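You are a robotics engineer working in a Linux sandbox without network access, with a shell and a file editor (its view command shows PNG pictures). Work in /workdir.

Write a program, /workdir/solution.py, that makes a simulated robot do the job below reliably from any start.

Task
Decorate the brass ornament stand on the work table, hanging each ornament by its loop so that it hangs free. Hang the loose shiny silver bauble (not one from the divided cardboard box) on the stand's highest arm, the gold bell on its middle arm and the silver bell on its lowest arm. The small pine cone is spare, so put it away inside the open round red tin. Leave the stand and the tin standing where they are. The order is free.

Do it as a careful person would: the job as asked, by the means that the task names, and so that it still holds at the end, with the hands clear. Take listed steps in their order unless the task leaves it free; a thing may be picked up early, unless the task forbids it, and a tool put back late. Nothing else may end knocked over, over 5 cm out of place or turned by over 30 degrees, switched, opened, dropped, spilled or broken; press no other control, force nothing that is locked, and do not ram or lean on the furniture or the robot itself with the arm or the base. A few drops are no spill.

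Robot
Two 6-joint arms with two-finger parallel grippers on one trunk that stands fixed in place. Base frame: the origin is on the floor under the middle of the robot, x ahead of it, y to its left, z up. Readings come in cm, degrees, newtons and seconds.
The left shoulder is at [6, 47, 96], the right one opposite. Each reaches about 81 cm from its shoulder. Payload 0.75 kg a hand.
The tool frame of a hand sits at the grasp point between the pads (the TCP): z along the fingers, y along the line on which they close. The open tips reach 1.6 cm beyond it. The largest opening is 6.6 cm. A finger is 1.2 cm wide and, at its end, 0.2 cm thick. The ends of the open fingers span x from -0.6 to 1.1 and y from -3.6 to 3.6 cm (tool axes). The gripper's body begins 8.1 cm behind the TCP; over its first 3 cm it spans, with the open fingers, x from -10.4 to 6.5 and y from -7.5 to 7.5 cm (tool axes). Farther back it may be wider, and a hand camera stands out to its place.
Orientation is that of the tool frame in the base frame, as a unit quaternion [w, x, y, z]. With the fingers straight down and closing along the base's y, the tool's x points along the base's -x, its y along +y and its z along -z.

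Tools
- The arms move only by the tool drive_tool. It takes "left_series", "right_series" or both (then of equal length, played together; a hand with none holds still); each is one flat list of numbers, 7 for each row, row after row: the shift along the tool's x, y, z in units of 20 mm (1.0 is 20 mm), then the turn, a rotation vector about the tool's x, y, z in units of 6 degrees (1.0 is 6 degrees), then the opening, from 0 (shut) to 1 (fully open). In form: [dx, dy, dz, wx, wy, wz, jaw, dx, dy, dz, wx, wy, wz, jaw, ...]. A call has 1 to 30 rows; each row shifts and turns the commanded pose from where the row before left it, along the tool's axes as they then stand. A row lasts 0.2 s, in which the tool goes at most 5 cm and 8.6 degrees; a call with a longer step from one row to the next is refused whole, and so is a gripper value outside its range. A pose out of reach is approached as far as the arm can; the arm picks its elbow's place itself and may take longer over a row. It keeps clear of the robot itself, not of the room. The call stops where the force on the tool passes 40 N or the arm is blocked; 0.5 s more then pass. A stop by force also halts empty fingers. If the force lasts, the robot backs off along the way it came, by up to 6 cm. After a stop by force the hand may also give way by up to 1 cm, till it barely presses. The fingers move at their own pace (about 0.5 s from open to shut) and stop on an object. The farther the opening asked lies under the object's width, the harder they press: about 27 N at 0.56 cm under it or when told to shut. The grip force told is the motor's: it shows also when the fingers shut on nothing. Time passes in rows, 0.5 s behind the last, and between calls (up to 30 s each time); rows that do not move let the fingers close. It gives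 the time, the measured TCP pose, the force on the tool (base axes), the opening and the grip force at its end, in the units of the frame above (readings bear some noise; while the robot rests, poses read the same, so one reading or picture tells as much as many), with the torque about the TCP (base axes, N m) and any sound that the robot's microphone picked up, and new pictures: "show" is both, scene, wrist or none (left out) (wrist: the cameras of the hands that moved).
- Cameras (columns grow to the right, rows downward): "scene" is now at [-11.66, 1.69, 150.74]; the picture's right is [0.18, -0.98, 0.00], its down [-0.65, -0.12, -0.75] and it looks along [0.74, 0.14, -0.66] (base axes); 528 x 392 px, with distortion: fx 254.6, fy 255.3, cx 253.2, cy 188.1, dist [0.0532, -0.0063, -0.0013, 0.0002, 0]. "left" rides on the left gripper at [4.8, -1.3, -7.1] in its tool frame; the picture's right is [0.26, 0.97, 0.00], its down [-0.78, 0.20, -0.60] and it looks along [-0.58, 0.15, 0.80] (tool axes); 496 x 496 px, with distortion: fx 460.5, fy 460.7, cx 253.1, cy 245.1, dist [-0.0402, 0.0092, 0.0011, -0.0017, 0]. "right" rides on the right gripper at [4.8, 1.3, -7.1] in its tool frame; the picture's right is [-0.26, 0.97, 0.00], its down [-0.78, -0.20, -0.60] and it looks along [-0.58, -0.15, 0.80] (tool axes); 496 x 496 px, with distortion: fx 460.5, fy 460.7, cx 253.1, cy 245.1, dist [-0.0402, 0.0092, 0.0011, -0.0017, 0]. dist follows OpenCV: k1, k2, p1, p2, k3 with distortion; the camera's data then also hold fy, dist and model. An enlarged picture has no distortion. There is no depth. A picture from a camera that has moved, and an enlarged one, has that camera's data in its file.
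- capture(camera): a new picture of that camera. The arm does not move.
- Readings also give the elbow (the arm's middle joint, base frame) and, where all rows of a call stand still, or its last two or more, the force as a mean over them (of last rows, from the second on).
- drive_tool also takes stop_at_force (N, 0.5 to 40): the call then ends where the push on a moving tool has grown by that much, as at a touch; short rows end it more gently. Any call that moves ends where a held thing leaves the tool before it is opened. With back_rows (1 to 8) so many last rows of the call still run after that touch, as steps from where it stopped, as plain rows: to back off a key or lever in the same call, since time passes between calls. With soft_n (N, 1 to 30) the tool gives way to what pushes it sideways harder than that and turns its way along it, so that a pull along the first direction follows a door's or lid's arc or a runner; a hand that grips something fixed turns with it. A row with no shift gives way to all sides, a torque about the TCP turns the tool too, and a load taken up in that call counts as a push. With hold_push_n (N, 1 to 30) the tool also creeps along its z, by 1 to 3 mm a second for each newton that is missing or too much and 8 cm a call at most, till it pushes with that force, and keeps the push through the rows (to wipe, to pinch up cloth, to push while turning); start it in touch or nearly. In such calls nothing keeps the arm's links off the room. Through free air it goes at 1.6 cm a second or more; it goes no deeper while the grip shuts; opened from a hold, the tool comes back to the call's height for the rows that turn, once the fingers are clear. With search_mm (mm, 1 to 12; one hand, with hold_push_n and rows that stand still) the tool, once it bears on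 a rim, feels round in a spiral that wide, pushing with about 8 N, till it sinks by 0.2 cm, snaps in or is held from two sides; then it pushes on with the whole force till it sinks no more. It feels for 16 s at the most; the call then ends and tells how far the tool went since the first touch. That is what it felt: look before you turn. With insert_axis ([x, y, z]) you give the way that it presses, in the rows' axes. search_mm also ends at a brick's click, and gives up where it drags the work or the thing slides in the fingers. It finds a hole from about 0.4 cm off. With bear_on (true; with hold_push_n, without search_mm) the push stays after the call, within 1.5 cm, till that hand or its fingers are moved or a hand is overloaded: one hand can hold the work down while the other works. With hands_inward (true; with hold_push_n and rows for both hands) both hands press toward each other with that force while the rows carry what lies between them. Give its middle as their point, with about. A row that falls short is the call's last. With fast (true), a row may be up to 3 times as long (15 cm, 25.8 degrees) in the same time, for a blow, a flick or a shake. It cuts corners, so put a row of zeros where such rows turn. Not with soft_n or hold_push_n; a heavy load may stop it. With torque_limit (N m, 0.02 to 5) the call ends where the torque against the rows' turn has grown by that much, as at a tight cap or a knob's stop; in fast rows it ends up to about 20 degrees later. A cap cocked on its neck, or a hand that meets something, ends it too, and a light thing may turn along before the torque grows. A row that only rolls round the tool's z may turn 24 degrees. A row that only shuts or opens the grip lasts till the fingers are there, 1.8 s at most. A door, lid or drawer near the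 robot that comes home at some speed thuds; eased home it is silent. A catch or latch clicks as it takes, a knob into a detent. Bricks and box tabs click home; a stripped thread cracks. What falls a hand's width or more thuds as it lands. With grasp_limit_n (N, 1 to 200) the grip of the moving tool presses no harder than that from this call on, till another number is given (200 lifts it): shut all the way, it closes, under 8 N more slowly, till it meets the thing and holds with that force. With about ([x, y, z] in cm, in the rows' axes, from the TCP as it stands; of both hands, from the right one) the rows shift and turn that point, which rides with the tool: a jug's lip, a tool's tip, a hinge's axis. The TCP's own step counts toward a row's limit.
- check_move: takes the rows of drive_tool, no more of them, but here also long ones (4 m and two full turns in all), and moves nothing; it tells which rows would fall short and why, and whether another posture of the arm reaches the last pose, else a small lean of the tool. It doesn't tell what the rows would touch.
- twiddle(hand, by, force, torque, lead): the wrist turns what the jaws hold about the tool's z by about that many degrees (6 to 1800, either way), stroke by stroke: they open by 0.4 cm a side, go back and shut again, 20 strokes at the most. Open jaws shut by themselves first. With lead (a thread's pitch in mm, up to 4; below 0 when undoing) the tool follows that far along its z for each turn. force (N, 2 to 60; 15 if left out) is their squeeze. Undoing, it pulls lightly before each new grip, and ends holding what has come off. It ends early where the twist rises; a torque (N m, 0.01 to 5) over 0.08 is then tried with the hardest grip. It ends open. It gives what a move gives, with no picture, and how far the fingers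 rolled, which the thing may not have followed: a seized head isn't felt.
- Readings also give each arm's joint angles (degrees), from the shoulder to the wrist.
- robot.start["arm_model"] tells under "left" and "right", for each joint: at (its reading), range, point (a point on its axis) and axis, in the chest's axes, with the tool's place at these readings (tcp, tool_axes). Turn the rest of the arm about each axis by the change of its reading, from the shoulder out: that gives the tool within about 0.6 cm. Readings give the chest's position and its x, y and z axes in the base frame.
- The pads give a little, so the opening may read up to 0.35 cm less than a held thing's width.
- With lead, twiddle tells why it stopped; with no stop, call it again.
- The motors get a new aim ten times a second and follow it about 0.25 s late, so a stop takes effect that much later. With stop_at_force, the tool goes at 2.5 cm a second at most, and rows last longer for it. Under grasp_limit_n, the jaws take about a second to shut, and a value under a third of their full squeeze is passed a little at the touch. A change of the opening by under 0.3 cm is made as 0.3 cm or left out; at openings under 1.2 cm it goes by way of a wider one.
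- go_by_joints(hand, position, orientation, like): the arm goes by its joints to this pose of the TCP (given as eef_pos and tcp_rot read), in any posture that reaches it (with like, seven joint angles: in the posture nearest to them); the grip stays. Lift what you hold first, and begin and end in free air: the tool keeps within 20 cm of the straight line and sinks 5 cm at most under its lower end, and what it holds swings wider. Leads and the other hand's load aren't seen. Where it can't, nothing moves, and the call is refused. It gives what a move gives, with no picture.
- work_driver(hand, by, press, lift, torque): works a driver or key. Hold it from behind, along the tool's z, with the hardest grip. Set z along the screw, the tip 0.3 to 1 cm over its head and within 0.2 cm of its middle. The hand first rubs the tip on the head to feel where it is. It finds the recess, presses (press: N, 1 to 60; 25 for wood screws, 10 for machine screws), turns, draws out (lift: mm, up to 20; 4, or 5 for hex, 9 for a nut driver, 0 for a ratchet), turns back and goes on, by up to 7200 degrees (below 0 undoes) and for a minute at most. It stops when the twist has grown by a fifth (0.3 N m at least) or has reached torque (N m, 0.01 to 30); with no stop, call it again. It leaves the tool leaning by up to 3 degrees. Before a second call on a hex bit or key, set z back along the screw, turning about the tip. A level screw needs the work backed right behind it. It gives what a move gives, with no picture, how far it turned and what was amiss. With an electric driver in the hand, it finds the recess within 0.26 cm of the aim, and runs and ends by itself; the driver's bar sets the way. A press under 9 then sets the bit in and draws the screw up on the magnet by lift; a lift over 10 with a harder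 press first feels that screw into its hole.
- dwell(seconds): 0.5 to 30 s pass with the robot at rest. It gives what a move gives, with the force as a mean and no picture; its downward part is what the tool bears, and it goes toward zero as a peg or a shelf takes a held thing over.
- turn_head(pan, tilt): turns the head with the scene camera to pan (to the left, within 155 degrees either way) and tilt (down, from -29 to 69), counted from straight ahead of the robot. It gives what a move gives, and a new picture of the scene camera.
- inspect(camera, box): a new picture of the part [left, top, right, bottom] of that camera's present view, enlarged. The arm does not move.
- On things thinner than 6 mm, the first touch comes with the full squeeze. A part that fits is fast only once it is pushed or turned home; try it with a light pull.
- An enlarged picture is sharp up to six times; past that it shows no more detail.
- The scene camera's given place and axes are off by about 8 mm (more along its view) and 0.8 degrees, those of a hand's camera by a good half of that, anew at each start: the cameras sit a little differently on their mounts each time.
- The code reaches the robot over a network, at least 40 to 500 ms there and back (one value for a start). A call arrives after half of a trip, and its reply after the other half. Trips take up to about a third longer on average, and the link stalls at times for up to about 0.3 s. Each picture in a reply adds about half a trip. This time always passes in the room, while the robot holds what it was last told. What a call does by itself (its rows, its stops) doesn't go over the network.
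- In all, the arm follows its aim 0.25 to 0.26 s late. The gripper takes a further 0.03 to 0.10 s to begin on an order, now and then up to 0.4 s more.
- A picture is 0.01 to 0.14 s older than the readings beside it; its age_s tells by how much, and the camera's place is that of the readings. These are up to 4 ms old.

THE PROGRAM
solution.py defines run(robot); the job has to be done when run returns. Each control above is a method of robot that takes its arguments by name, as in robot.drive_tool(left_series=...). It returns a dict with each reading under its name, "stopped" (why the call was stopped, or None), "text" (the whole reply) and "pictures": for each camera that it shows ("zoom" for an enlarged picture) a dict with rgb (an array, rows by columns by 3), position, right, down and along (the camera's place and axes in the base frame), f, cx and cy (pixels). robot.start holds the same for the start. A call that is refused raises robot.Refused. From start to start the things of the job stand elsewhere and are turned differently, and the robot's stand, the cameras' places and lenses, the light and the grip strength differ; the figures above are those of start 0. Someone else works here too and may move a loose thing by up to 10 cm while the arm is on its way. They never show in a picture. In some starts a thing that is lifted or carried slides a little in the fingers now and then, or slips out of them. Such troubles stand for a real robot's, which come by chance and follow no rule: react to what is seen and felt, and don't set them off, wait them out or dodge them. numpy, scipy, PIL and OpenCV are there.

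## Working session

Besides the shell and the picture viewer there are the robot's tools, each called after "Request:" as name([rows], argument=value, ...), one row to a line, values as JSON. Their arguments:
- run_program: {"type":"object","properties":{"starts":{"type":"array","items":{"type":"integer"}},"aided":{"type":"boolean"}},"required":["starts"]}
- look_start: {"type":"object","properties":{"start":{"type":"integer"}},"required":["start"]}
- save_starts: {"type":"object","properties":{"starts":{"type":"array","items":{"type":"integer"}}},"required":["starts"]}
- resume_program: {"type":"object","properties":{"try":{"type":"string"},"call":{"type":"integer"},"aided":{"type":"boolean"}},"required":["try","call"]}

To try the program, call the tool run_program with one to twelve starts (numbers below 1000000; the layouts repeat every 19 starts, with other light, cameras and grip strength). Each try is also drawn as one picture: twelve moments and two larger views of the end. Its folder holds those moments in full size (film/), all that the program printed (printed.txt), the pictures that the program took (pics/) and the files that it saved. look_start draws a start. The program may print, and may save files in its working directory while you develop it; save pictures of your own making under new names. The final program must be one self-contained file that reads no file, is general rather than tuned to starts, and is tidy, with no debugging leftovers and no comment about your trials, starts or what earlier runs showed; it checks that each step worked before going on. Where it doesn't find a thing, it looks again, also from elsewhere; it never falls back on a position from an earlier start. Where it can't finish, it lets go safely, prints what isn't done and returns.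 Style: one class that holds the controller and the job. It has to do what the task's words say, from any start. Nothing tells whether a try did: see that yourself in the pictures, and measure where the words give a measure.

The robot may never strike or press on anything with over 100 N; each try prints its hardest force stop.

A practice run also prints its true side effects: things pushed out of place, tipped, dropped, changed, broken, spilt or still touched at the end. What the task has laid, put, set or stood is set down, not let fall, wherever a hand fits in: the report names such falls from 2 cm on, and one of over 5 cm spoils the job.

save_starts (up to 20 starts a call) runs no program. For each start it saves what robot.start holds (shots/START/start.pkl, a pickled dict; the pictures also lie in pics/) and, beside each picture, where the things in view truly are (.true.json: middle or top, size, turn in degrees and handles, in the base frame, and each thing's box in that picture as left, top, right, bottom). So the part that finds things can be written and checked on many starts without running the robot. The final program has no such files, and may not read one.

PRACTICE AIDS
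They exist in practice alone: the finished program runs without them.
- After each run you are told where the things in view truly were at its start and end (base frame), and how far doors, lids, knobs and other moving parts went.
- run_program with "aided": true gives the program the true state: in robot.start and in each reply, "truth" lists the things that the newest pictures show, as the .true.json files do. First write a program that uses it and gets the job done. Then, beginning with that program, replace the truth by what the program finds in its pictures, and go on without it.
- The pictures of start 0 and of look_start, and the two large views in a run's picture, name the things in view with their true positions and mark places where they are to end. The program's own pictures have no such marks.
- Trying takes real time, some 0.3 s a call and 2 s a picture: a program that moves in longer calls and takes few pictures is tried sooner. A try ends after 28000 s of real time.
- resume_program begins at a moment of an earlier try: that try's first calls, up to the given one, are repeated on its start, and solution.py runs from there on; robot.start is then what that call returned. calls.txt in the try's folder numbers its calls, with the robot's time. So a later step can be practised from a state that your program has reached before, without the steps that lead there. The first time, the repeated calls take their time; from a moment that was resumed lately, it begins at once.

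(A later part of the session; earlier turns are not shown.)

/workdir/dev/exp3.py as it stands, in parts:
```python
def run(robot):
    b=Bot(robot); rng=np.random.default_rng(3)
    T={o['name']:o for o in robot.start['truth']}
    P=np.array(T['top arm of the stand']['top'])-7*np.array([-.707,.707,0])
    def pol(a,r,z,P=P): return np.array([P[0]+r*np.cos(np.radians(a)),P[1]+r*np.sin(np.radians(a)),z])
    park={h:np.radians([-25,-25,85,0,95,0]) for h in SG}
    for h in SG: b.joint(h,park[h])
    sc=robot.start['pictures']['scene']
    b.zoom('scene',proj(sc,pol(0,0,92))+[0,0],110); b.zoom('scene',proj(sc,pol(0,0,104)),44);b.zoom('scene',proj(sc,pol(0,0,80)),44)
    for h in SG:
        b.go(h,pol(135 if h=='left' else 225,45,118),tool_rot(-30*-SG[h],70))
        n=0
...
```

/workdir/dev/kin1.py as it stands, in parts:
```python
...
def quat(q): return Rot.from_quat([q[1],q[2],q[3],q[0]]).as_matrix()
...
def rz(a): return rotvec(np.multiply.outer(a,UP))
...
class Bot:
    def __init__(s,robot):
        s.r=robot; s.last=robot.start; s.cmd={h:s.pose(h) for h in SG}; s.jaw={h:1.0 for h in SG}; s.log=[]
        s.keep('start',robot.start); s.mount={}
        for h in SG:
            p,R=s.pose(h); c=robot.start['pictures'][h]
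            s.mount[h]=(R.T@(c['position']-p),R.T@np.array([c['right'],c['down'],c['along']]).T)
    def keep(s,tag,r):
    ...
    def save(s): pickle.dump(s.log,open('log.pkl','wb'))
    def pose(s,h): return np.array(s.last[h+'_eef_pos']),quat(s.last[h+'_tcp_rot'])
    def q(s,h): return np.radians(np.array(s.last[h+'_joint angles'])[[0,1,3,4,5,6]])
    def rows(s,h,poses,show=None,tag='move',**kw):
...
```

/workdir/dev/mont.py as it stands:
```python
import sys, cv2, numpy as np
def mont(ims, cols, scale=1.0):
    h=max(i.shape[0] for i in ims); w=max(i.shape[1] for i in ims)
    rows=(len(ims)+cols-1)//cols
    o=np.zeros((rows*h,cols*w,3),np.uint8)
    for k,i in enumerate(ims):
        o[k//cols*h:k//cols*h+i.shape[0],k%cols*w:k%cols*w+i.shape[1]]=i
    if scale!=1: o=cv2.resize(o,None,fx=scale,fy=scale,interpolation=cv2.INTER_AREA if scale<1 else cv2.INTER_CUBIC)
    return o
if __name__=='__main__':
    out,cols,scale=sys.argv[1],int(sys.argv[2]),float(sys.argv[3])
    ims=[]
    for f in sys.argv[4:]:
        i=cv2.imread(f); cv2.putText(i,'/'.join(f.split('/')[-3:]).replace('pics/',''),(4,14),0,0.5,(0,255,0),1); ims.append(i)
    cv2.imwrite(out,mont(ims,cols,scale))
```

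```bash
cd /workdir; ls runs/006_start13/pics/*.png | xargs -n1 basename | tr '\n' ' '
```

```text
000_left.png 000_right.png 000_scene.png 004_zoom.png 005_zoom.png 006_zoom.png 008_left.png 010_zoom.png 011_left.png 012_left.png 013_left.png 015_left.png 016_left.png 018_left.png 019_zoom.png 020_left.png 022_left.png 023_left.png 024_left.png 026_left.png 027_left.png 028_zoom.png 029_left.png 031_left.png 032_left.png 033_left.png 036_left.png 037_left.png 038_left.png 040_left.png 041_left.png 042_zoom.png 043_left.png 045_zoom.png 047_left.png 048_zoom.png 050_left.png 051_zoom.png 058_right.png 059_zoom.png 060_right.png 061_right.png 063_right.png 064_right.png 065_right.png 067_right.png 068_zoom.png 069_right.png 070_right.png 072_right.png 073_right.png 074_right.png 076_right.png 077_zoom.png 078_right.png 079_right.png 081_right.png 082_right.png 085_right.png 086_right.png 087_right.png 088_right.png 089_right.png 091_zoom.png 092_right.png 093_zoom.png 095_right.png 096_zoom.png 097_right.png 099_zoom.png 101_right.png 102_zoom.png 103_right.png 104_zoom.png 
```

```bash
cd /workdir; R=runs/006_start13/pics; python3 dev/mont.py v/a.png 4 0.8 $R/{042_zoom,045_zoom,048_zoom,051_zoom,091_zoom,093_zoom,099_zoom,104_zoom,036_left,037_left,038_left,040_left}.png;  python3 dev/mont.py v/b.png 3 1 $R/{010,019,028,059,068,077}_zoom.png
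```

```text
(no output)
```

View /workdir/v/a.png

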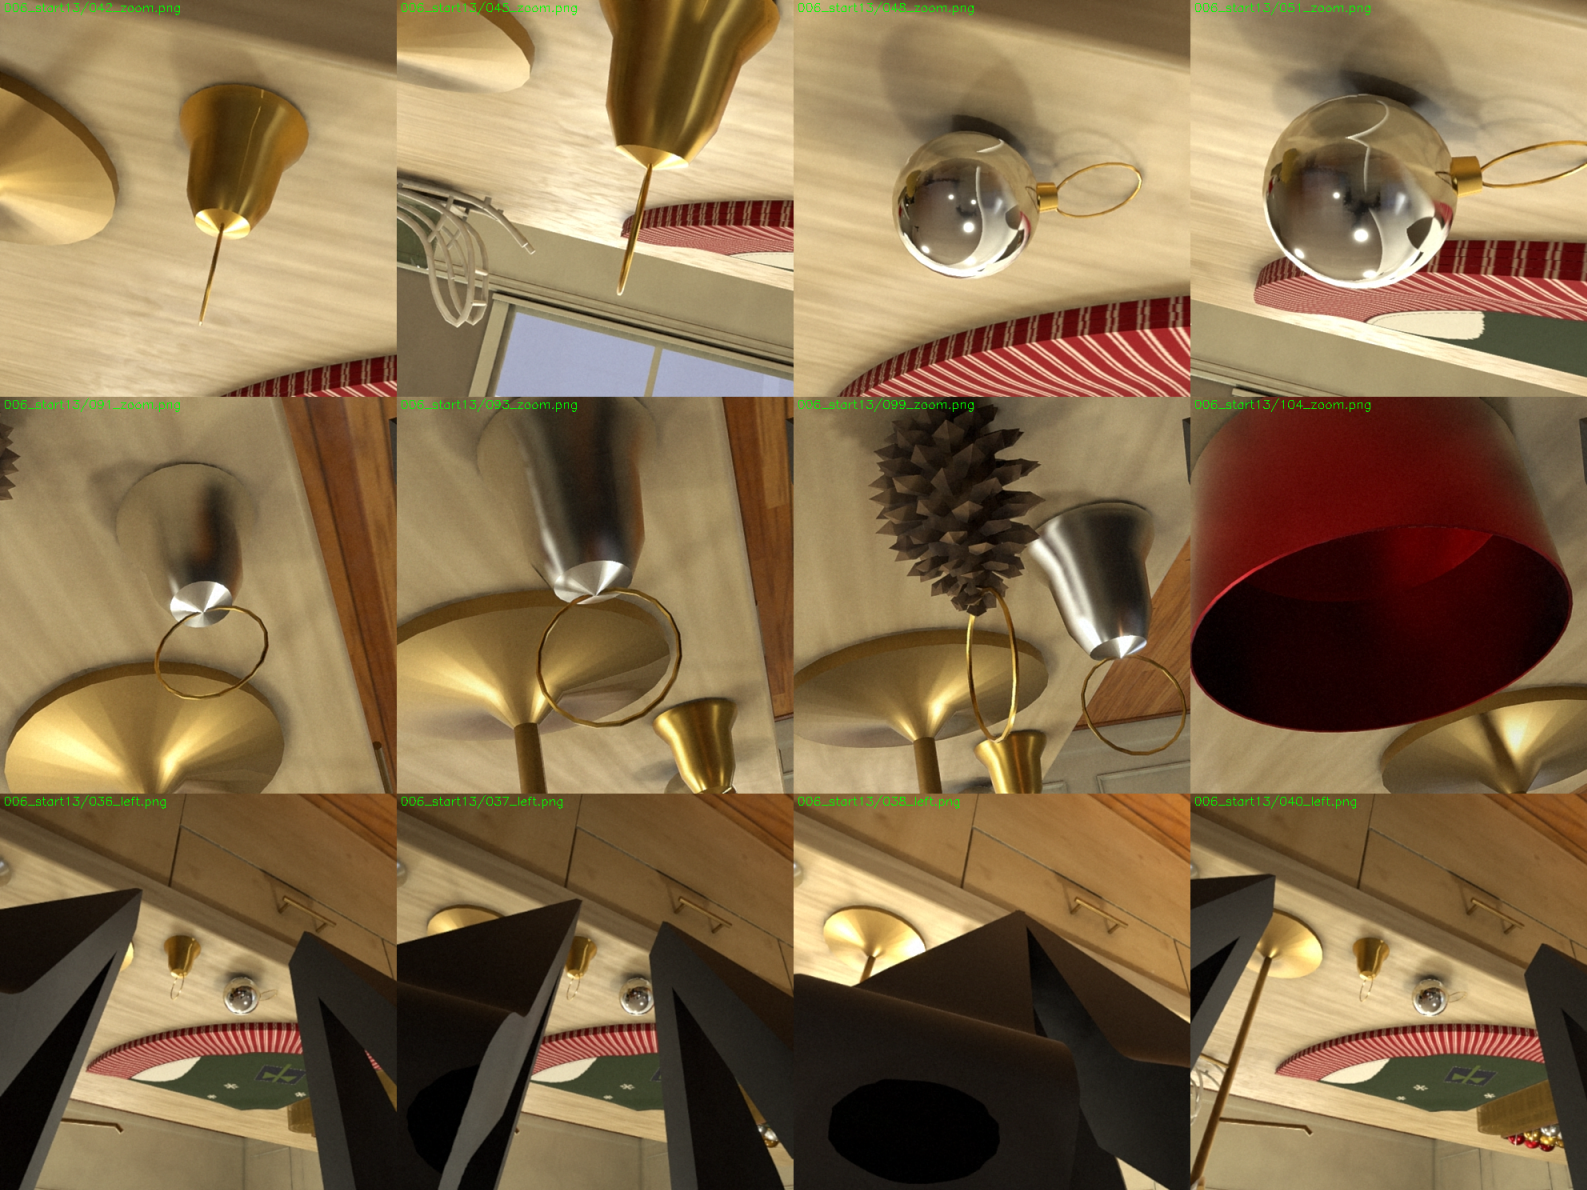

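View /workdir/v/b.png

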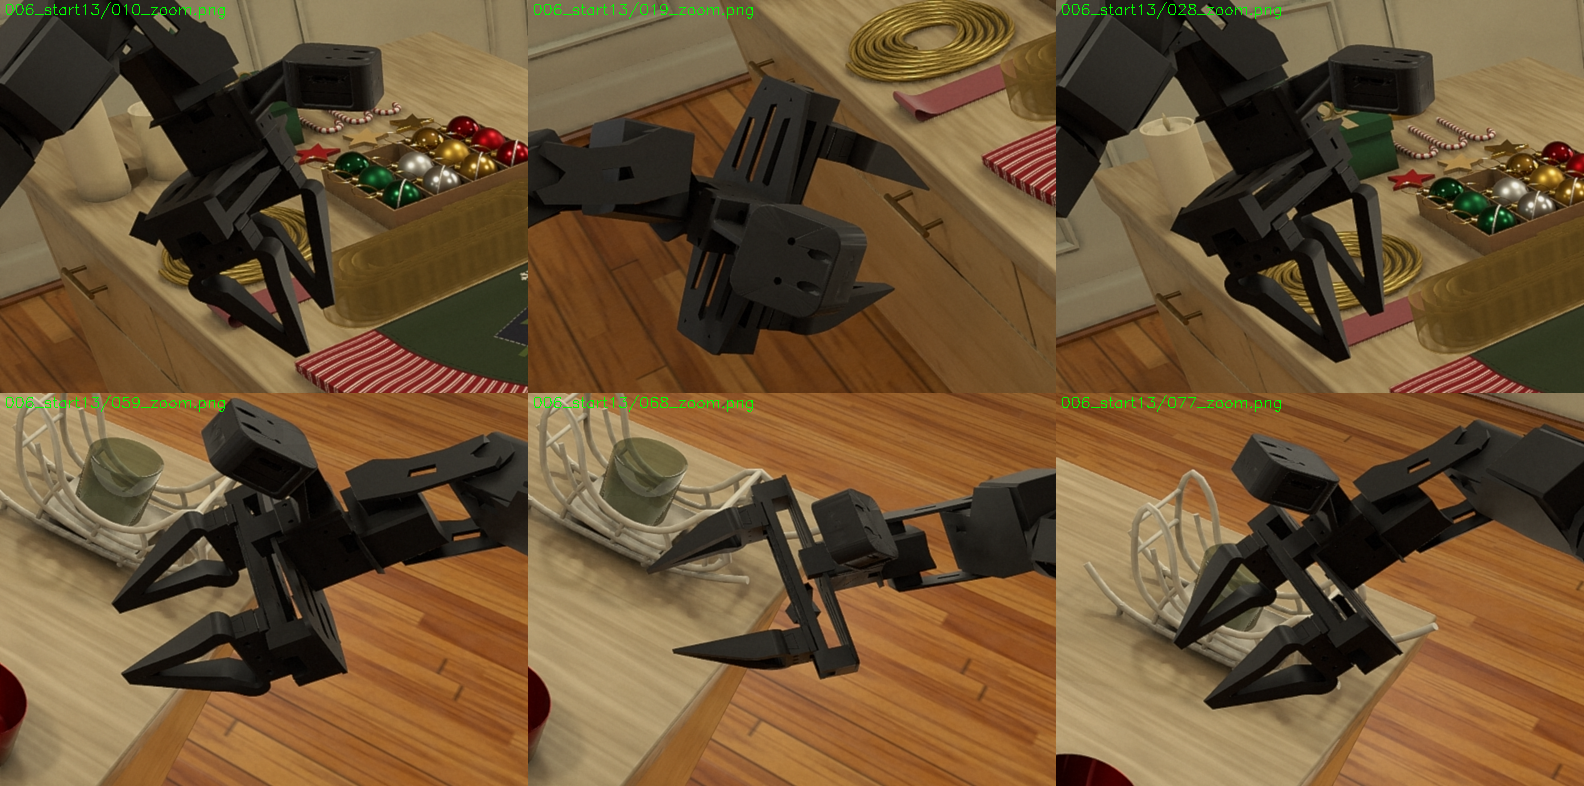

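```bash
cd /workdir; cat > dev/vis.py <<'E'
# ---------------------------------------------------------------- pictures

def make_view(picture):
    """A picture as a pinhole view: eye, axes (right, down, along as columns), f and centre."""
    rgb = np.ascontiguousarray(picture['rgb'], np.uint8)
    f, cx, cy = picture['f'], picture['cx'], picture['cy']
    if 'dist' in picture:
        lens = np.array([[f, 0, cx], [0, picture['fy'], cy], [0, 0, 1]])
        ideal = np.array([[f, 0, cx], [0, f, cy], [0, 0, 1]])
        maps = cv2.initUndistortRectifyMap(lens, np.array(picture['dist'], float), None, ideal,
                                           rgb.shape[1::-1], cv2.CV_32FC1)
        rgb = cv2.remap(rgb, *maps, cv2.INTER_CUBIC, borderMode=cv2.BORDER_REPLICATE)
    axes = Rotation.from_matrix(np.column_stack([picture[k] for k in ('right', 'down', 'along')])).as_matrix()
    return Data(rgb=rgb, eye=np.array(picture['position'], float), axes=axes, f=f, centre=np.array([cx, cy]),
                clear=np.ones(rgb.shape[:2], np.uint8))


def project(view, points):
    local = (np.asarray(points) - view.eye) @ view.axes
    return view.centre + view.f * local[..., :2] / np.maximum(local[..., 2:], 1.0)


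def ray(view, pixel):
    offset = (np.asarray(pixel, float) - view.centre) / view.f
    return unit(np.concatenate([offset, np.ones_like(offset[..., :1])], -1) @ view.axes.T)


def patch(view, middle, radius, density):
    """The part of a view round a place, turned to face it and scaled to `density` pixels a cm there."""
    along = unit(middle - view.eye)
    right = unit(np.cross(view.axes[:, 1], along))
    axes = np.column_stack([right, np.cross(along, right), along])
    f, half = density * np.linalg.norm(middle - view.eye), int(radius * density)
    source = np.array([[view.f, 0, view.centre[0]], [0, view.f, view.centre[1]], [0, 0, 1]])
    warp = source @ view.axes.T @ axes @ np.linalg.inv([[f, 0, half], [0, f, half], [0, 0, 1]])
    image = view.rgb.astype(np.float32)
    if view.f > f:
        image = cv2.GaussianBlur(image, (0, 0), 0.4 * view.f / f)
    size, back = (2 * half + 1,) * 2, cv2.WARP_INVERSE_MAP
    rgb = cv2.warpPerspective(image, warp, size, flags=cv2.INTER_LINEAR | back, borderMode=cv2.BORDER_REPLICATE)
    clear = cv2.warpPerspective(view.clear, warp, size, flags=cv2.INTER_NEAREST | back)
    tones = np.log(rgb + 25) @ OPPONENT
    return Data(rgb=rgb, tones=cv2.GaussianBlur(tones, (0, 0), 0.7), eye=view.eye, axes=axes, f=f,
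                centre=np.array([half, half], float), clear=cv2.erode(clear, np.ones((5, 5), np.uint8)), maps=None)


def sample(image, pixels):
    pixels = np.asarray(pixels, np.float32)
    flat = pixels.reshape(len(pixels), -1, 2)
    values = cv2.remap(image, flat, None, cv2.INTER_LINEAR, borderMode=cv2.BORDER_CONSTANT)
    return values.reshape(pixels.shape[:-1] + image.shape[2:])


# ---------------------------------------------------------------- shapes and their outlines

def make_shape(profile, creases=(), rods=(), loop=None, ball=None, pitch=0.3):
    """A turned body (radius, height pairs from the foot up) with straight rods, a wire loop or a ball."""
    profile = np.array(profile, float)
    points, tangents, radii = [np.zeros((0, 3))], [np.zeros((0, 3))], [np.zeros(0)]
    for start, end, radius, gap in rods:
        count = max(2, round(np.linalg.norm(end - start) / gap))
        points.append(start + np.outer((np.arange(count) + 0.5) / count, end - start))
        tangents.append(np.tile(unit(end - start), (count, 1)))
        radii.append(np.full(count, radius))
    if loop is not None:
        angle = np.arange(48) * np.pi / 24
        circle = np.column_stack([np.cos(angle), 0 * angle, np.sin(angle)])
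        points.append(loop * UP + LOOP_RADIUS * circle)
        tangents.append(np.cross(circle, [0, 1, 0]))
        radii.append(np.full(48, WIRE_RADIUS))
    return Data(profile=profile, creases=creases, loop=loop, ball=ball, pitch=pitch,
                wires=(np.vstack(points), np.vstack(tangents), np.concatenate(radii)))


def outline(shape, pose, eye):
    """Points, tangents and rod radii (0 at a plain edge) of what is seen of a shape, in the base frame."""
    place, axes = pose
    eye = (eye - place) @ axes
    bearing, distance = np.arctan2(eye[1], eye[0]), np.hypot(eye[0], eye[1]) + 1e-6
    profile, sides = shape.profile, np.diff(shape.profile, axis=0)
    normals = unit(sides[:, ::-1] * [1, -1])
    facing = normals[:, 0] * profile[:-1, 0] - normals[:, 1] * (eye[2] - profile[:-1, 1])
    limits = np.arccos(np.clip(facing / (np.maximum(normals[:, 0], 1e-6) * distance), -1, 1))
    points, tangents = [], []
    for start, side, limit in zip(profile, sides, limits):
        count = round(np.linalg.norm(side) / shape.pitch)
        if 0 < limit < np.pi and count:
            along = start + np.outer((np.arange(count) + 0.5) / count, side)
            for angle in (bearing - limit, bearing + limit):
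                spread = np.array([[np.cos(angle), np.sin(angle), 0], UP])
                points.append(along @ spread)
                tangents.append(np.tile(unit(side) @ spread, (count, 1)))
    for index in range(1, len(profile) - 1):
        radius, height = profile[index]
        low, high = (0 if index in shape.creases else limits[index - 1]), limits[index]
        high = max(limits[index - 1], high) if index in shape.creases else high
        if index not in shape.creases:
            convex = sides[index - 1, 0] * sides[index, 1] > sides[index - 1, 1] * sides[index, 0]
            low, high = sorted((low, high)) if convex else (0, 0)
        count = round((high - low) * radius / shape.pitch)
        angle = low + (np.arange(count) + 0.5) / max(count, 1) * (high - low)
        angle = bearing + np.r_[angle, -angle]
        circle = np.column_stack([np.cos(angle), np.sin(angle), 0 * angle])
        points.append(radius * circle + height * UP)
        tangents.append(circle[:, [1, 0, 2]] * [-1, 1, 0])
    if shape.ball:
        towards, sine = unit(eye), min(shape.ball / np.linalg.norm(eye), 0.95)
        across = unit(np.cross(towards, [0.31, 0.52, 0.79]))
        angle = np.arange(72)[:, None] * np.pi / 36
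        circle = np.cos(angle) * across + np.sin(angle) * np.cross(towards, across)
        points.append(shape.ball * (sine * towards + np.sqrt(1 - sine ** 2) * circle))
        tangents.append(np.cross(towards, circle))
    points, tangents = np.vstack(points + [shape.wires[0]]), np.vstack(tangents + [shape.wires[1]])
    radii = np.r_[np.zeros(len(points) - len(shape.wires[2])), shape.wires[2]]
    sight = points[:, None] + unit(eye - points)[:, None] * np.linspace(0.4, 8, 20)[:, None]
    wall = np.interp(sight[..., 2], profile[:, 1], profile[:, 0], left=0, right=0)
    hidden = np.hypot(sight[..., 0], sight[..., 1]) < wall - 0.06
    if shape.ball:
        hidden |= np.linalg.norm(sight, axis=-1) < shape.ball - 0.06
    seen = ~hidden.any(1)
    return place + points[seen] @ axes.T, tangents[seen] @ axes.T, radii[seen]


def drawn(view, shape, pose):
    """The outline in a patch: points, pixels, unit normals and half widths (0 at a plain edge)."""
    points, tangents, radii = outline(shape, pose, view.eye)
    pixels = project(view, points)
    along = unit(project(view, points + 0.05 * tangents) - pixels + 1e-9)
    widths = radii * view.f / np.maximum((points - view.eye) @ view.axes[:, 2], 1)
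    return points, pixels, along[:, ::-1] * [1, -1], widths


# ---------------------------------------------------------------- fitting shapes to views

def edge_maps(view):
    """How clearly an edge of each of eight directions passes near each pixel; clutter counts nothing."""
    if view.maps is None:
        dx, dy = (cv2.Sobel(view.tones, cv2.CV_32F, *order, scale=1 / 8) for order in ((1, 0), (0, 1)))
        xx, xy, yy = (cv2.GaussianBlur((a * b).sum(-1), (0, 0), 0.8) for a, b in ((dx, dx), (dx, dy), (dy, dy)))
        total, maps = xx + yy, []
        gain = np.sqrt(total) / (np.sqrt(total) + CONTRAST) * view.clear
        for angle in np.arange(8) * np.pi / 4:
            agreement = ((xx - yy) * np.float32(np.cos(angle)) + 2 * xy * np.float32(np.sin(angle))) / (total + 1e-7)
            maps.append(cv2.dilate(gain * np.maximum(agreement, 0) ** 2, np.ones((3, 3), np.uint8)))
        mean = np.mean(maps, 0)
        view.maps = [cv2.GaussianBlur(layer - mean, (0, 0), 0.8) for layer in maps]
    return view.maps


def slide(view, shape, pose, reach, keep=1):
    """Slides an outline over a patch by up to `reach` pixels; gives the best (score, pixel shift) pairs."""
    _, pixels, normals, widths = drawn(view, shape, pose)
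    thick = widths > 2
    flank = (widths * thick)[:, None] * normals
    pixels, normals = np.vstack([pixels + flank, (pixels - flank)[thick]]), np.vstack([normals, normals[thick]])
    layers = np.round(np.arctan2(normals[:, 1], normals[:, 0]) * 8 / np.pi).astype(int) % 8
    maps, size = edge_maps(view), len(view.tones)
    total = np.zeros((2 * reach + 1,) * 2, np.float32)
    for (x, y), layer in zip(np.round(pixels).astype(int) - reach, layers):
        left, top, right, bottom = max(x, 0), max(y, 0), min(x + len(total), size), min(y + len(total), size)
        if left < right and top < bottom:
            total[top - y:bottom - y, left - x:right - x] += maps[layer][top:bottom, left:right]
    found = []
    for _ in range(keep):
        _, score, _, where = cv2.minMaxLoc(total)
        found.append((score / max(len(pixels), 1), np.array(where, float) - reach))
        cv2.circle(total, where, 8, -1e3, -1)
    return found


def edge_profiles(view, pixels, normals, widths, offsets):
    """The strength (0 to 1) of the expected edge, rod or wire at offsets along each normal."""
    along = normals[:, None, None, ::-1] * [1, -1] * np.array([-1.5, 0, 1.5])[:, None]

    def slope(shift):
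        spots = pixels[:, None, None] + normals[:, None, None] * (offsets + shift[:, None])[:, :, None, None] + along
        step = 0.6 * normals[:, None, None]
        return (sample(view.tones, spots + step) - sample(view.tones, spots - step)).mean(2) / 1.2

    half = np.where(widths > 0, np.maximum(widths, 1.2), 0)
    near, far = slope(-half), slope(half)
    pair = np.sqrt(np.linalg.norm(near, axis=-1) * np.linalg.norm(far, axis=-1))
    ridge = np.sqrt(np.maximum(-(near * far).sum(-1), 0))
    strength = np.where(((widths > 0) & (widths < 2))[:, None], ridge, pair)
    return strength / (strength + CONTRAST)


def fit(views, shape, pose, prior, reaches=(5, 4, 3, 2, 1.5, 1.2, 1.2)):
    """Draws a pose onto the edges in the patches. prior: (pose, pivot, six deviations: shift, then turn).

    Gives the pose, its covariance, a score, and the shares of the outline and the loop that lie on edges."""
    (place0, axes0), pivot, deviations = prior
    weight = np.diag(np.asarray(deviations, float) ** -2)
    anchor = (pivot - place0) @ axes0
    place, axes = pose
    result = Data(pose=pose, score=-1.0, share=0.0, loop_share=0.0, seen=0.0, covariance=np.linalg.inv(weight))
    for reach in reaches:
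        centre, rows, errors, trust, support, wire, total = place + axes @ anchor, [], [], [], [], [], 0
        offsets = np.arange(-2 * reach - 1, 2 * reach + 1.1, 0.5)
        for view in views:
            points, pixels, normals, widths = drawn(view, shape, (place, axes))
            total += len(points)
            usable = sample(view.clear, pixels) > 0 if len(points) else np.zeros(0, bool)
            if usable.sum() < 4:
                continue
            points, pixels, normals, widths = points[usable], pixels[usable], normals[usable], widths[usable]
            strength = edge_profiles(view, pixels, normals, widths, offsets)
            before, here, after = strength[:, :-2], strength[:, 1:-1], strength[:, 2:]
            peaks = here * ((here >= before) & (here > after))
            best = np.arange(len(points)), np.argmax(peaks * np.exp(-0.5 * (offsets[1:-1] / reach) ** 2), 1)
            bend = np.minimum(before[best] + after[best] - 2 * here[best], -1e-6)
            error = offsets[1:-1][best[1]] + np.clip(0.25 * (before[best] - after[best]) / bend, -0.25, 0.25)
            local = (points - view.eye) @ view.axes
            slope = np.column_stack([normals, -(normals * local[:, :2]).sum(1) / local[:, 2]])
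            slope = slope * view.f / local[:, 2:] @ view.axes.T
            rows.append(np.hstack([slope, np.cross(points - centre, slope)]))
            errors.append(error)
            trust.append(peaks[best] ** 2)
            support.append(np.clip(peaks[best] * 2.5 - 0.5, 0, 1) * np.exp(-0.5 * (error / 0.8) ** 2))
            wire.append((widths > 0) & (shape.loop is not None))
        if not rows:
            return result
        rows, errors, trust, support, wire = (np.concatenate(a) for a in (rows, errors, trust, support, wire))
        strayed = np.r_[centre - pivot, turn_vector(axes @ axes0.T)]
        step = np.zeros(6)
        for _ in range(4):
            weights = trust / (1 + ((errors - rows @ step) / (0.45 * reach)) ** 2) ** 2
            normal = rows.T @ (rows * weights[:, None]) + weight
            step = np.linalg.solve(normal, rows.T @ (weights * errors) - weight @ strayed)
        place, axes = centre + step[:3] + turn(step[3:]) @ (place - centre), turn(step[3:]) @ axes
    return Data(pose=(place, axes), covariance=np.linalg.inv(normal), share=support.mean(), seen=len(support) / total,
                loop_share=support[wire].mean() if wire.any() else 0.0,
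                score=(support.sum() + 0.2 * (total - len(support))) / total - 0.004 * strayed @ weight @ strayed)
E
cat > dev/head.py <<'E'
from types import SimpleNamespace as Data

import cv2
import numpy as np
from scipy.spatial.transform import Rotation

UP = np.array([0.0, 0.0, 1.0])
LOOP_RADIUS, WIRE_RADIUS = 1.8, 0.08
OPPONENT = np.array([[1 / 3, 0.7, -0.4], [1 / 3, 0, 0.8], [1 / 3, -0.7, -0.4]], np.float32)
CONTRAST = 0.03


def unit(vector):
    vector = np.asarray(vector, float)
    return vector / np.linalg.norm(vector, axis=-1, keepdims=True)


def turn(vector):
    return Rotation.from_rotvec(vector).as_matrix()


def turn_vector(matrix):
    return Rotation.from_matrix(matrix).as_rotvec()


E
cat > dev/t1.py <<'E'
import sys,pickle,time; sys.path.insert(0,'dev')
exec(open('dev/head.py').read()+open('dev/vis.py').read())
from kin1 import quat,rz,ry
from mont import mont
np.set_printoptions(linewidth=200,suppress=True,precision=2)
def stand_shape(g=None):
    g=dict(dict(z=33.0,rb=10.,rt=10.9,zt=0.9,ra=.3,rp=.6,R=7.,h=.6,zc=1.6,rc=2.2,zp=3.2,zf=37.,rf=1.,z0=35.8,slope=0,top=38.5,d1=7,d2=13,a1=65,a2=65),**(g or {}))
    rods=[(UP*(g['zp']+.3),UP*(g['z0']-.2),g['rp'],1.0)]
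    for a,dz in((0,0),(-g['a1'],g['d1']),(g['a2'],g['d2'])):
        d=np.array([np.cos(np.radians(a)),np.sin(np.radians(a)),0]); z=(g['z']-dz)*UP
        rods+=[(z+d*.9+UP*g['slope']*-.9,z+d*(g['rb']-.1),g['ra'],.5),(z+d*g['rb'],z+d*g['rt']+UP*g['zt'],g['ra'],.3)]
    return make_shape([(0,0),(g['R'],0),(g['R'],g['h']),(g['rc'],g['zc']),(g['rp'],g['zp']),(0,g['zp']+.01)],creases=(2,),rods=rods,pitch=0.8)
def overlay(v,shape,pose,sc=1):
    im=cv2.resize(np.clip(v.rgb,0,255).astype(np.uint8)[...,::-1],None,fx=sc,fy=sc,interpolation=cv2.INTER_CUBIC).copy()
    _,u,n,w=drawn(v,shape,pose)
    for s in(-1,1):
        for x in (u+s*n*w[:,None]+.5)*sc-.5: cv2.circle(im,tuple(np.round(x*8).astype(int)),4,(255,255,0),-1,shift=3)
    return im
def register(view,shape,pose,pivot,sig=(1.5,np.radians(5)),mid=20):
    m=pose[0]+UP*mid; dist=np.linalg.norm(m-view.eye)
    c=patch(view,m,28,5.0); cand=[]
    for roll in np.radians(np.arange(-9,9.1,1.5)):
        for d in(-1.5,0,1.5):
            r=turn(c.axes[:,2]*roll); p=(m+r@(pose[0]-m)+d*c.axes[:,2],r@pose[1])
            for sc,sh in slide(c,shape,p,int(c.f*np.radians(9))):
                r2=turn(np.cross(c.axes[:,2],ray(c,c.centre+sh))); cand.append((sc,(c.eye+r2@(p[0]-c.eye),r2@p[1])))
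    cand.sort(key=lambda x:-x[0]); f=patch(view,m,28,10.)
    prior=(pose,pivot,[sig[0]]*3+[sig[1]]*3)
    res=[fit([f],shape,p,prior) for sc,p in cand[:3]]
    b=max(res,key=lambda r:r.score); b.view=f; return b
if __name__=='__main__':
    S=stand_shape(); out=[]; ims=[]
    for s in(13,8,10,5):
        L=pickle.load(open(f'runs/006_start{s}/log.pkl','rb'))
        T={o['name']:o for o in L[0]['truth']}
        P=np.mean([np.array(T[n+' arm of the stand']['top'])-7*np.array([np.cos(np.radians(a)),np.sin(np.radians(a)),0]) for n,a in(('top',135),('middle',70),('low',200))],0); P[2]=76
        pose=(P,rz(np.radians(135)))
        for i,l in enumerate(L):
            if l['tag'].startswith('stand') and l.get('pictures'):
                h=l['tag'].split()[1]; v=make_view(l['pictures'][h]); tcp=np.array(l[h+'_eef_pos']); t=time.time()
                r=register(v,S,pose,tcp)
                D=pose[1]@r.pose[1].T; tt=pose[0]+D@(tcp-r.pose[0])
                if s==13: print(s,i,h,'%.2f %.2f'%(r.score,r.share),tt-tcp,np.degrees(quat(l[h+'_tcp_rot']).T@turn_vector(D)),np.round(l[h+'_joint angles']),'%.2fs'%(time.time()-t))
                out.append((s,i,h,l,pose,r))
                if s==13 and i%4==0: ims.append(overlay(r.view,S,r.pose))
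    pickle.dump(out,open('v/reg.pkl','wb')); cv2.imwrite('v/a.png',mont(ims[:6],3))
E
timeout 500 python3 dev/t1.py
```

```text
13 7 left 0.66 0.66 [-0.23 -0.39 -0.74] [1.52 0.36 0.21] [ 21.  17.   0.  49.  22. 106. -55.] 0.18s
13 9 left 0.67 0.67 [ 0.06 -0.88 -0.83] [ 1.88 -1.04  0.34] [ 20.  -4.   0. 102.  25.  55. -94.] 0.16s
13 10 left 0.67 0.67 [ 0.11 -1.04 -0.77] [ 2.01 -1.08  0.45] [ 17.   3.   0.  94.  27.  56. -98.] 0.16s
13 11 left 0.63 0.63 [-0.98 -1.01 -0.89] [ 0.53  0.1  -1.45] [ 25. -12.   0.  95.  22.  81. -44.] 0.16s
13 12 left 0.68 0.68 [ 0.11 -1.63 -0.13] [ 0.5  -2.5   0.52] [   3.   -2.    0.  119.   68.   46. -165.] 0.16s
13 13 left 0.60 0.62 [ 1.28 -0.78 -0.45] [ 3.41 -0.83  1.64] [ 16. -18.   0. 132.  53.  49. -84.] 0.16s
13 14 left 0.64 0.65 [ 0.73 -0.67 -1.25] [ 1.52 -1.95  0.45] [  20.  -28.    0.  122.   18.   37. -110.] 0.18s
13 16 left 0.59 0.81 [-0.42 -0.74  0.53] [ 1.78  0.   -0.08] [  13.   11.    0.  105.   59.   62. -102.] 0.15s
13 17 left 0.58 0.77 [-0.13 -1.2   0.3 ] [ 1.95 -1.06  0.33] [  14.   13.    0.  106.   61.   60. -105.] 0.15s
13 18 left 0.61 0.63 [ 0.51  0.13 -1.34] [ 0.38  0.28 -0.04] [ 52.  -6.   0. 102. -14.  57. -25.] 0.16s
13 19 left 0.63 0.63 [ 0.66 -0.37 -0.7 ] [1.73 0.71 1.19] [ 34. -11.   0. 110.  22.  58. -38.] 0.17s
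13 20 left 0.61 0.63 [ 0.1  -0.98 -0.23] [ 2.11 -0.22  0.57] [ 19.   1.   0. 106.  40.  59. -82.] 0.17s
13 21 left 0.66 0.66 [-0.27 -0.51 -0.75] [1.63 0.3  0.13] [ 18.  19.   0.  44.  22. 113. -58.] 0.17s
13 23 left 0.64 0.64 [ 0.06 -0.21 -1.37] [ 1.56 -0.57 -0.47] [ 33. -14.   0.  92.  -5.  62. -91.] 0.17s
13 24 left 0.64 0.64 [ 0.08 -0.17 -1.38] [ 1.52 -0.54 -0.36] [ 34. -14.   0.  91.  -6.  62. -90.] 0.18s
13 25 left 0.63 0.64 [ 0.64 -0.72 -0.82] [1.76 0.81 0.92] [ 27. -17.   0. 105.  25.  69. -44.] 0.18s
13 26 left 0.56 0.60 [ 0.77 -0.35  0.06] [ 1.    3.49 -0.05] [ 56.  -9.   0. 102. -11.  56.  -7.] 0.16s
13 45 right 0.58 0.68 [-1.34 -0.91  0.65] [ 0.5  -0.29 -1.  ] [  2. -13.   0. 120.  46.  66. -88.] 0.16s
13 47 right 0.64 0.64 [-0.79 -0.09  0.49] [ 0.16 -1.01 -1.39] [  3.  -1.   0. 103.  47.  87. -57.] 0.16s
13 48 right 0.64 0.64 [-0.1  -0.69  0.09] [-1.   -0.65 -2.83] [  0.  -1.   0. 101.  47.  91. -57.] 0.15s
13 49 right 0.59 0.67 [-0.76 -0.41  0.21] [ 0.97 -1.05 -1.59] [ -13.   24.    0.   92.   51.   89. -121.] 0.15s
13 50 right 0.65 0.66 [-0.82 -0.75  0.14] [ 0.08 -1.77 -1.84] [ -0.  28.   0.  67.  48. 108. -67.] 0.17s
13 51 right 0.65 0.66 [-0.3  -1.19 -0.17] [-0.53 -1.84 -2.89] [  4. -12.   0.  95.  27.  91. -66.] 0.16s
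13 52 right 0.63 0.72 [-0.12 -1.66 -0.12] [ 0.62 -1.12 -1.92] [ -16.   24.    0.  101.   62.   78. -153.] 0.15s
13 54 right 0.62 0.67 [ 0.06 -0.97  0.  ] [-1.2  -1.07 -3.07] [ 15. -25.   0. 119.  32.  65. -55.] 0.16s
13 55 right 0.61 0.67 [-0.37 -0.82 -0.08] [-0.65 -1.17 -2.53] [ 19. -30.   0. 120.  29.  66. -49.] 0.16s
13 56 right 0.67 0.67 [-0.11 -0.06  0.04] [-0.42 -0.36 -2.46] [ -2.  21.   0.  58.  37. 115. -68.] 0.16s
13 57 right 0.60 0.60 [-0.8  -0.38  0.13] [ 0.67 -1.5  -1.39] [  -5.    2.    0.  116.   50.   71. -107.] 0.16s
13 58 right 0.69 0.70 [-0.32 -0.73 -0.25] [ 0.74 -1.54 -1.47] [   8.   13.    0.   66.   26.   83. -118.] 0.15s
13 59 right 0.58 0.64 [-0.33 -1.    1.08] [-0.4   0.42 -1.89] [  3.   8.   0.  94.  40.  80. -91.] 0.14s
13 61 right 0.56 0.62 [-0.16  0.04  0.69] [-0.18  0.68 -2.32] [  17.  -14.    0.  132.   50.   30. -113.] 0.15s
13 62 right 0.55 0.63 [-0.01 -1.03  0.59] [-1.12 -0.78 -2.75] [  17.   -6.    0.  125.   53.   29. -116.] 0.16s
13 63 right 0.60 0.62 [-1.35  0.54  0.23] [ 1.36 -0.65  0.01] [  4.  -4.   0. 114.  43.  67. -90.] 0.17s
13 64 right 0.67 0.68 [-0.5  -0.41  0.49] [ 0.29 -1.   -1.77] [-15.  27.   0.  98.  51. 100. -95.] 0.17s
```

View /workdir/v/a.png

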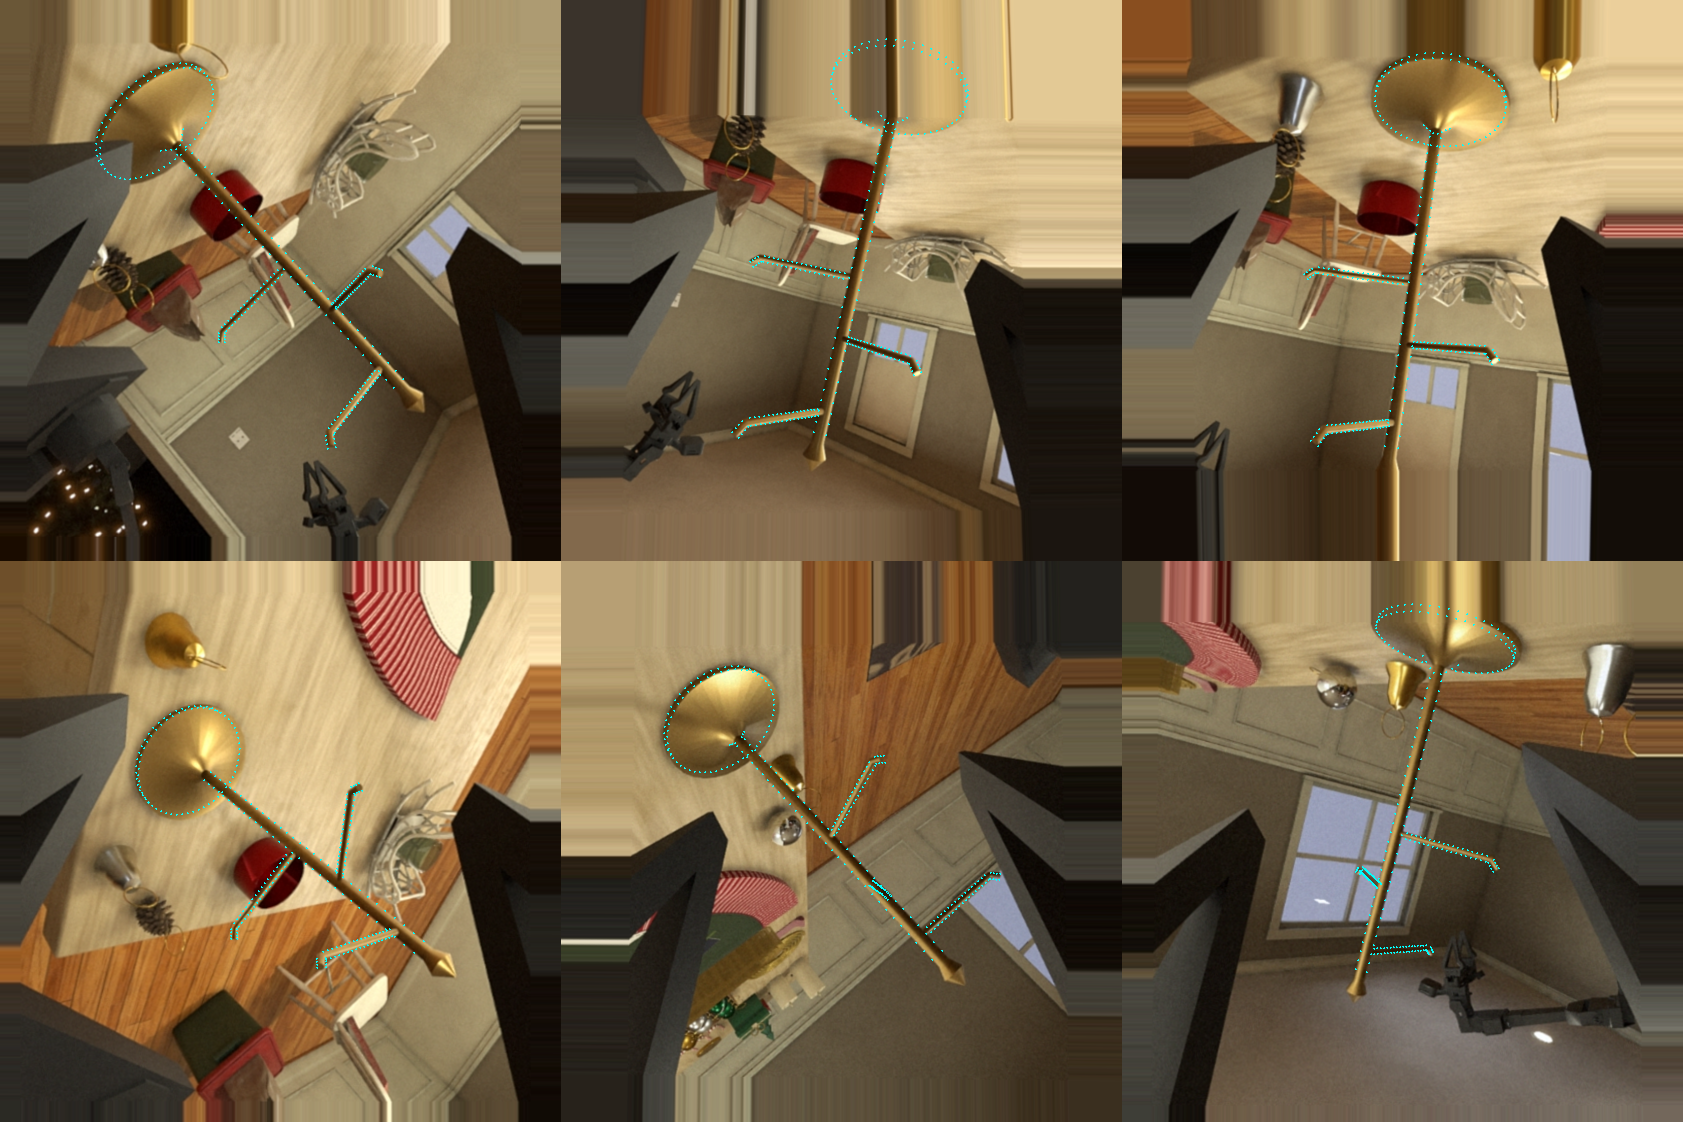

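```bash
cd /workdir; python3 - <<'E'
s=open('dev/vis.py').read()
s=s.replace("        if 0 < limit < np.pi and count:","        if 0 < limit < np.pi and count and start[0] + side[0] / 2 > 0.1:")
open('dev/vis.py','w').write(s)
s=open('dev/t1.py').read()
s=s.replace("(0,g['zp']+.01)]","(0,g['zp']+.01),(0,g['z0']-.01),(g['rp'],g['z0']),(g['rf'],g['zf']),(0,g['top'])]").replace("pitch=0.8)","pitch=0.5)")
open('dev/t1.py','w').write(s)
E
cat > dev/t2.py <<'E'
exec(open('dev/t1.py').read().split("if __name__")[0])
out=pickle.load(open('v/reg.pkl','rb'))[::7]
def contrast(v,shape,pose):
    P,u,n,w=drawn(v,shape,pose); ok=sample(v.clear,u)>0
    return edge_profiles(v,u[ok],n[ok],w[ok],np.zeros(1)).mean()
def optimise(make,g,steps,data,prior_sig,rounds=3):
    for it in range(rounds):
        for k,st in steps.items():
            if k in list(steps)[::4]:
                S=make(g)
                for d in data: d[1]=fit([d[0]],S,d[1],(d[1],d[1][0],prior_sig),(2,1.5,1.2)).pose
            vals=g[k]+st*np.arange(-4,5)/(1+it*.7); sc=[np.mean([contrast(v,make(dict(g,**{k:x})),p) for v,p in data]) for x in vals]
            g[k]=float(vals[np.argmax(sc)])
        print(round(max(sc),4),{k:round(v,2) for k,v in g.items()},flush=True)
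    return g
if __name__=='__main__':
    g=dict(z=33.0,rb=10.,rt=10.9,zt=0.9,ra=.3,rp=.6,R=7.,h=.6,zf=37.,rf=1.,z0=35.8,top=38.5,d1=7,d2=13,a1=65,a2=65,slope=0)
    st=dict(rp=.025,ra=.02,h=.07,R=.04,z=.04,rb=.06,rt=.06,zt=.06,zf=.1,rf=.05,z0=.12,top=.07,d1=.03,d2=.03,a1=.3,a2=.3,slope=.05)
    data=[[o[5].view,o[5].pose] for o in out]
    g=optimise(stand_shape,g,st,data,[2]*3+[.1]*3)
    cv2.imwrite('v/a.png',mont([overlay(d[0],stand_shape(g),d[1],2.5)[150:1300,400:1050] for d in data[1:4]],3,.8))
E
timeout 500 python3 dev/t2.py
```

```text
0.6923 {'z': 33.0, 'rb': 9.88, 'rt': 10.96, 'zt': 0.84, 'ra': 0.26, 'rp': 0.52, 'R': 7.08, 'h': 0.6, 'zf': 37.0, 'rf': 0.9, 'z0': 36.28, 'top': 38.29, 'd1': 7.0, 'd2': 13.03, 'a1': 65.0, 'a2': 65.0, 'slope': 0.0}
0.7062 {'z': 32.98, 'rb': 9.88, 'rt': 10.96, 'zt': 0.84, 'ra': 0.25, 'rp': 0.52, 'R': 7.17, 'h': 0.64, 'zf': 36.82, 'rf': 0.93, 'z0': 36.21, 'top': 38.29, 'd1': 7.02, 'd2': 13.05, 'a1': 65.18, 'a2': 65.0, 'slope': 0.0}
0.7242 {'z': 32.98, 'rb': 9.88, 'rt': 10.96, 'zt': 0.82, 'ra': 0.23, 'rp': 0.52, 'R': 7.24, 'h': 0.7, 'zf': 36.87, 'rf': 0.95, 'z0': 36.21, 'top': 38.32, 'd1': 7.02, 'd2': 13.05, 'a1': 65.18, 'a2': 65.0, 'slope': 0.0}
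```

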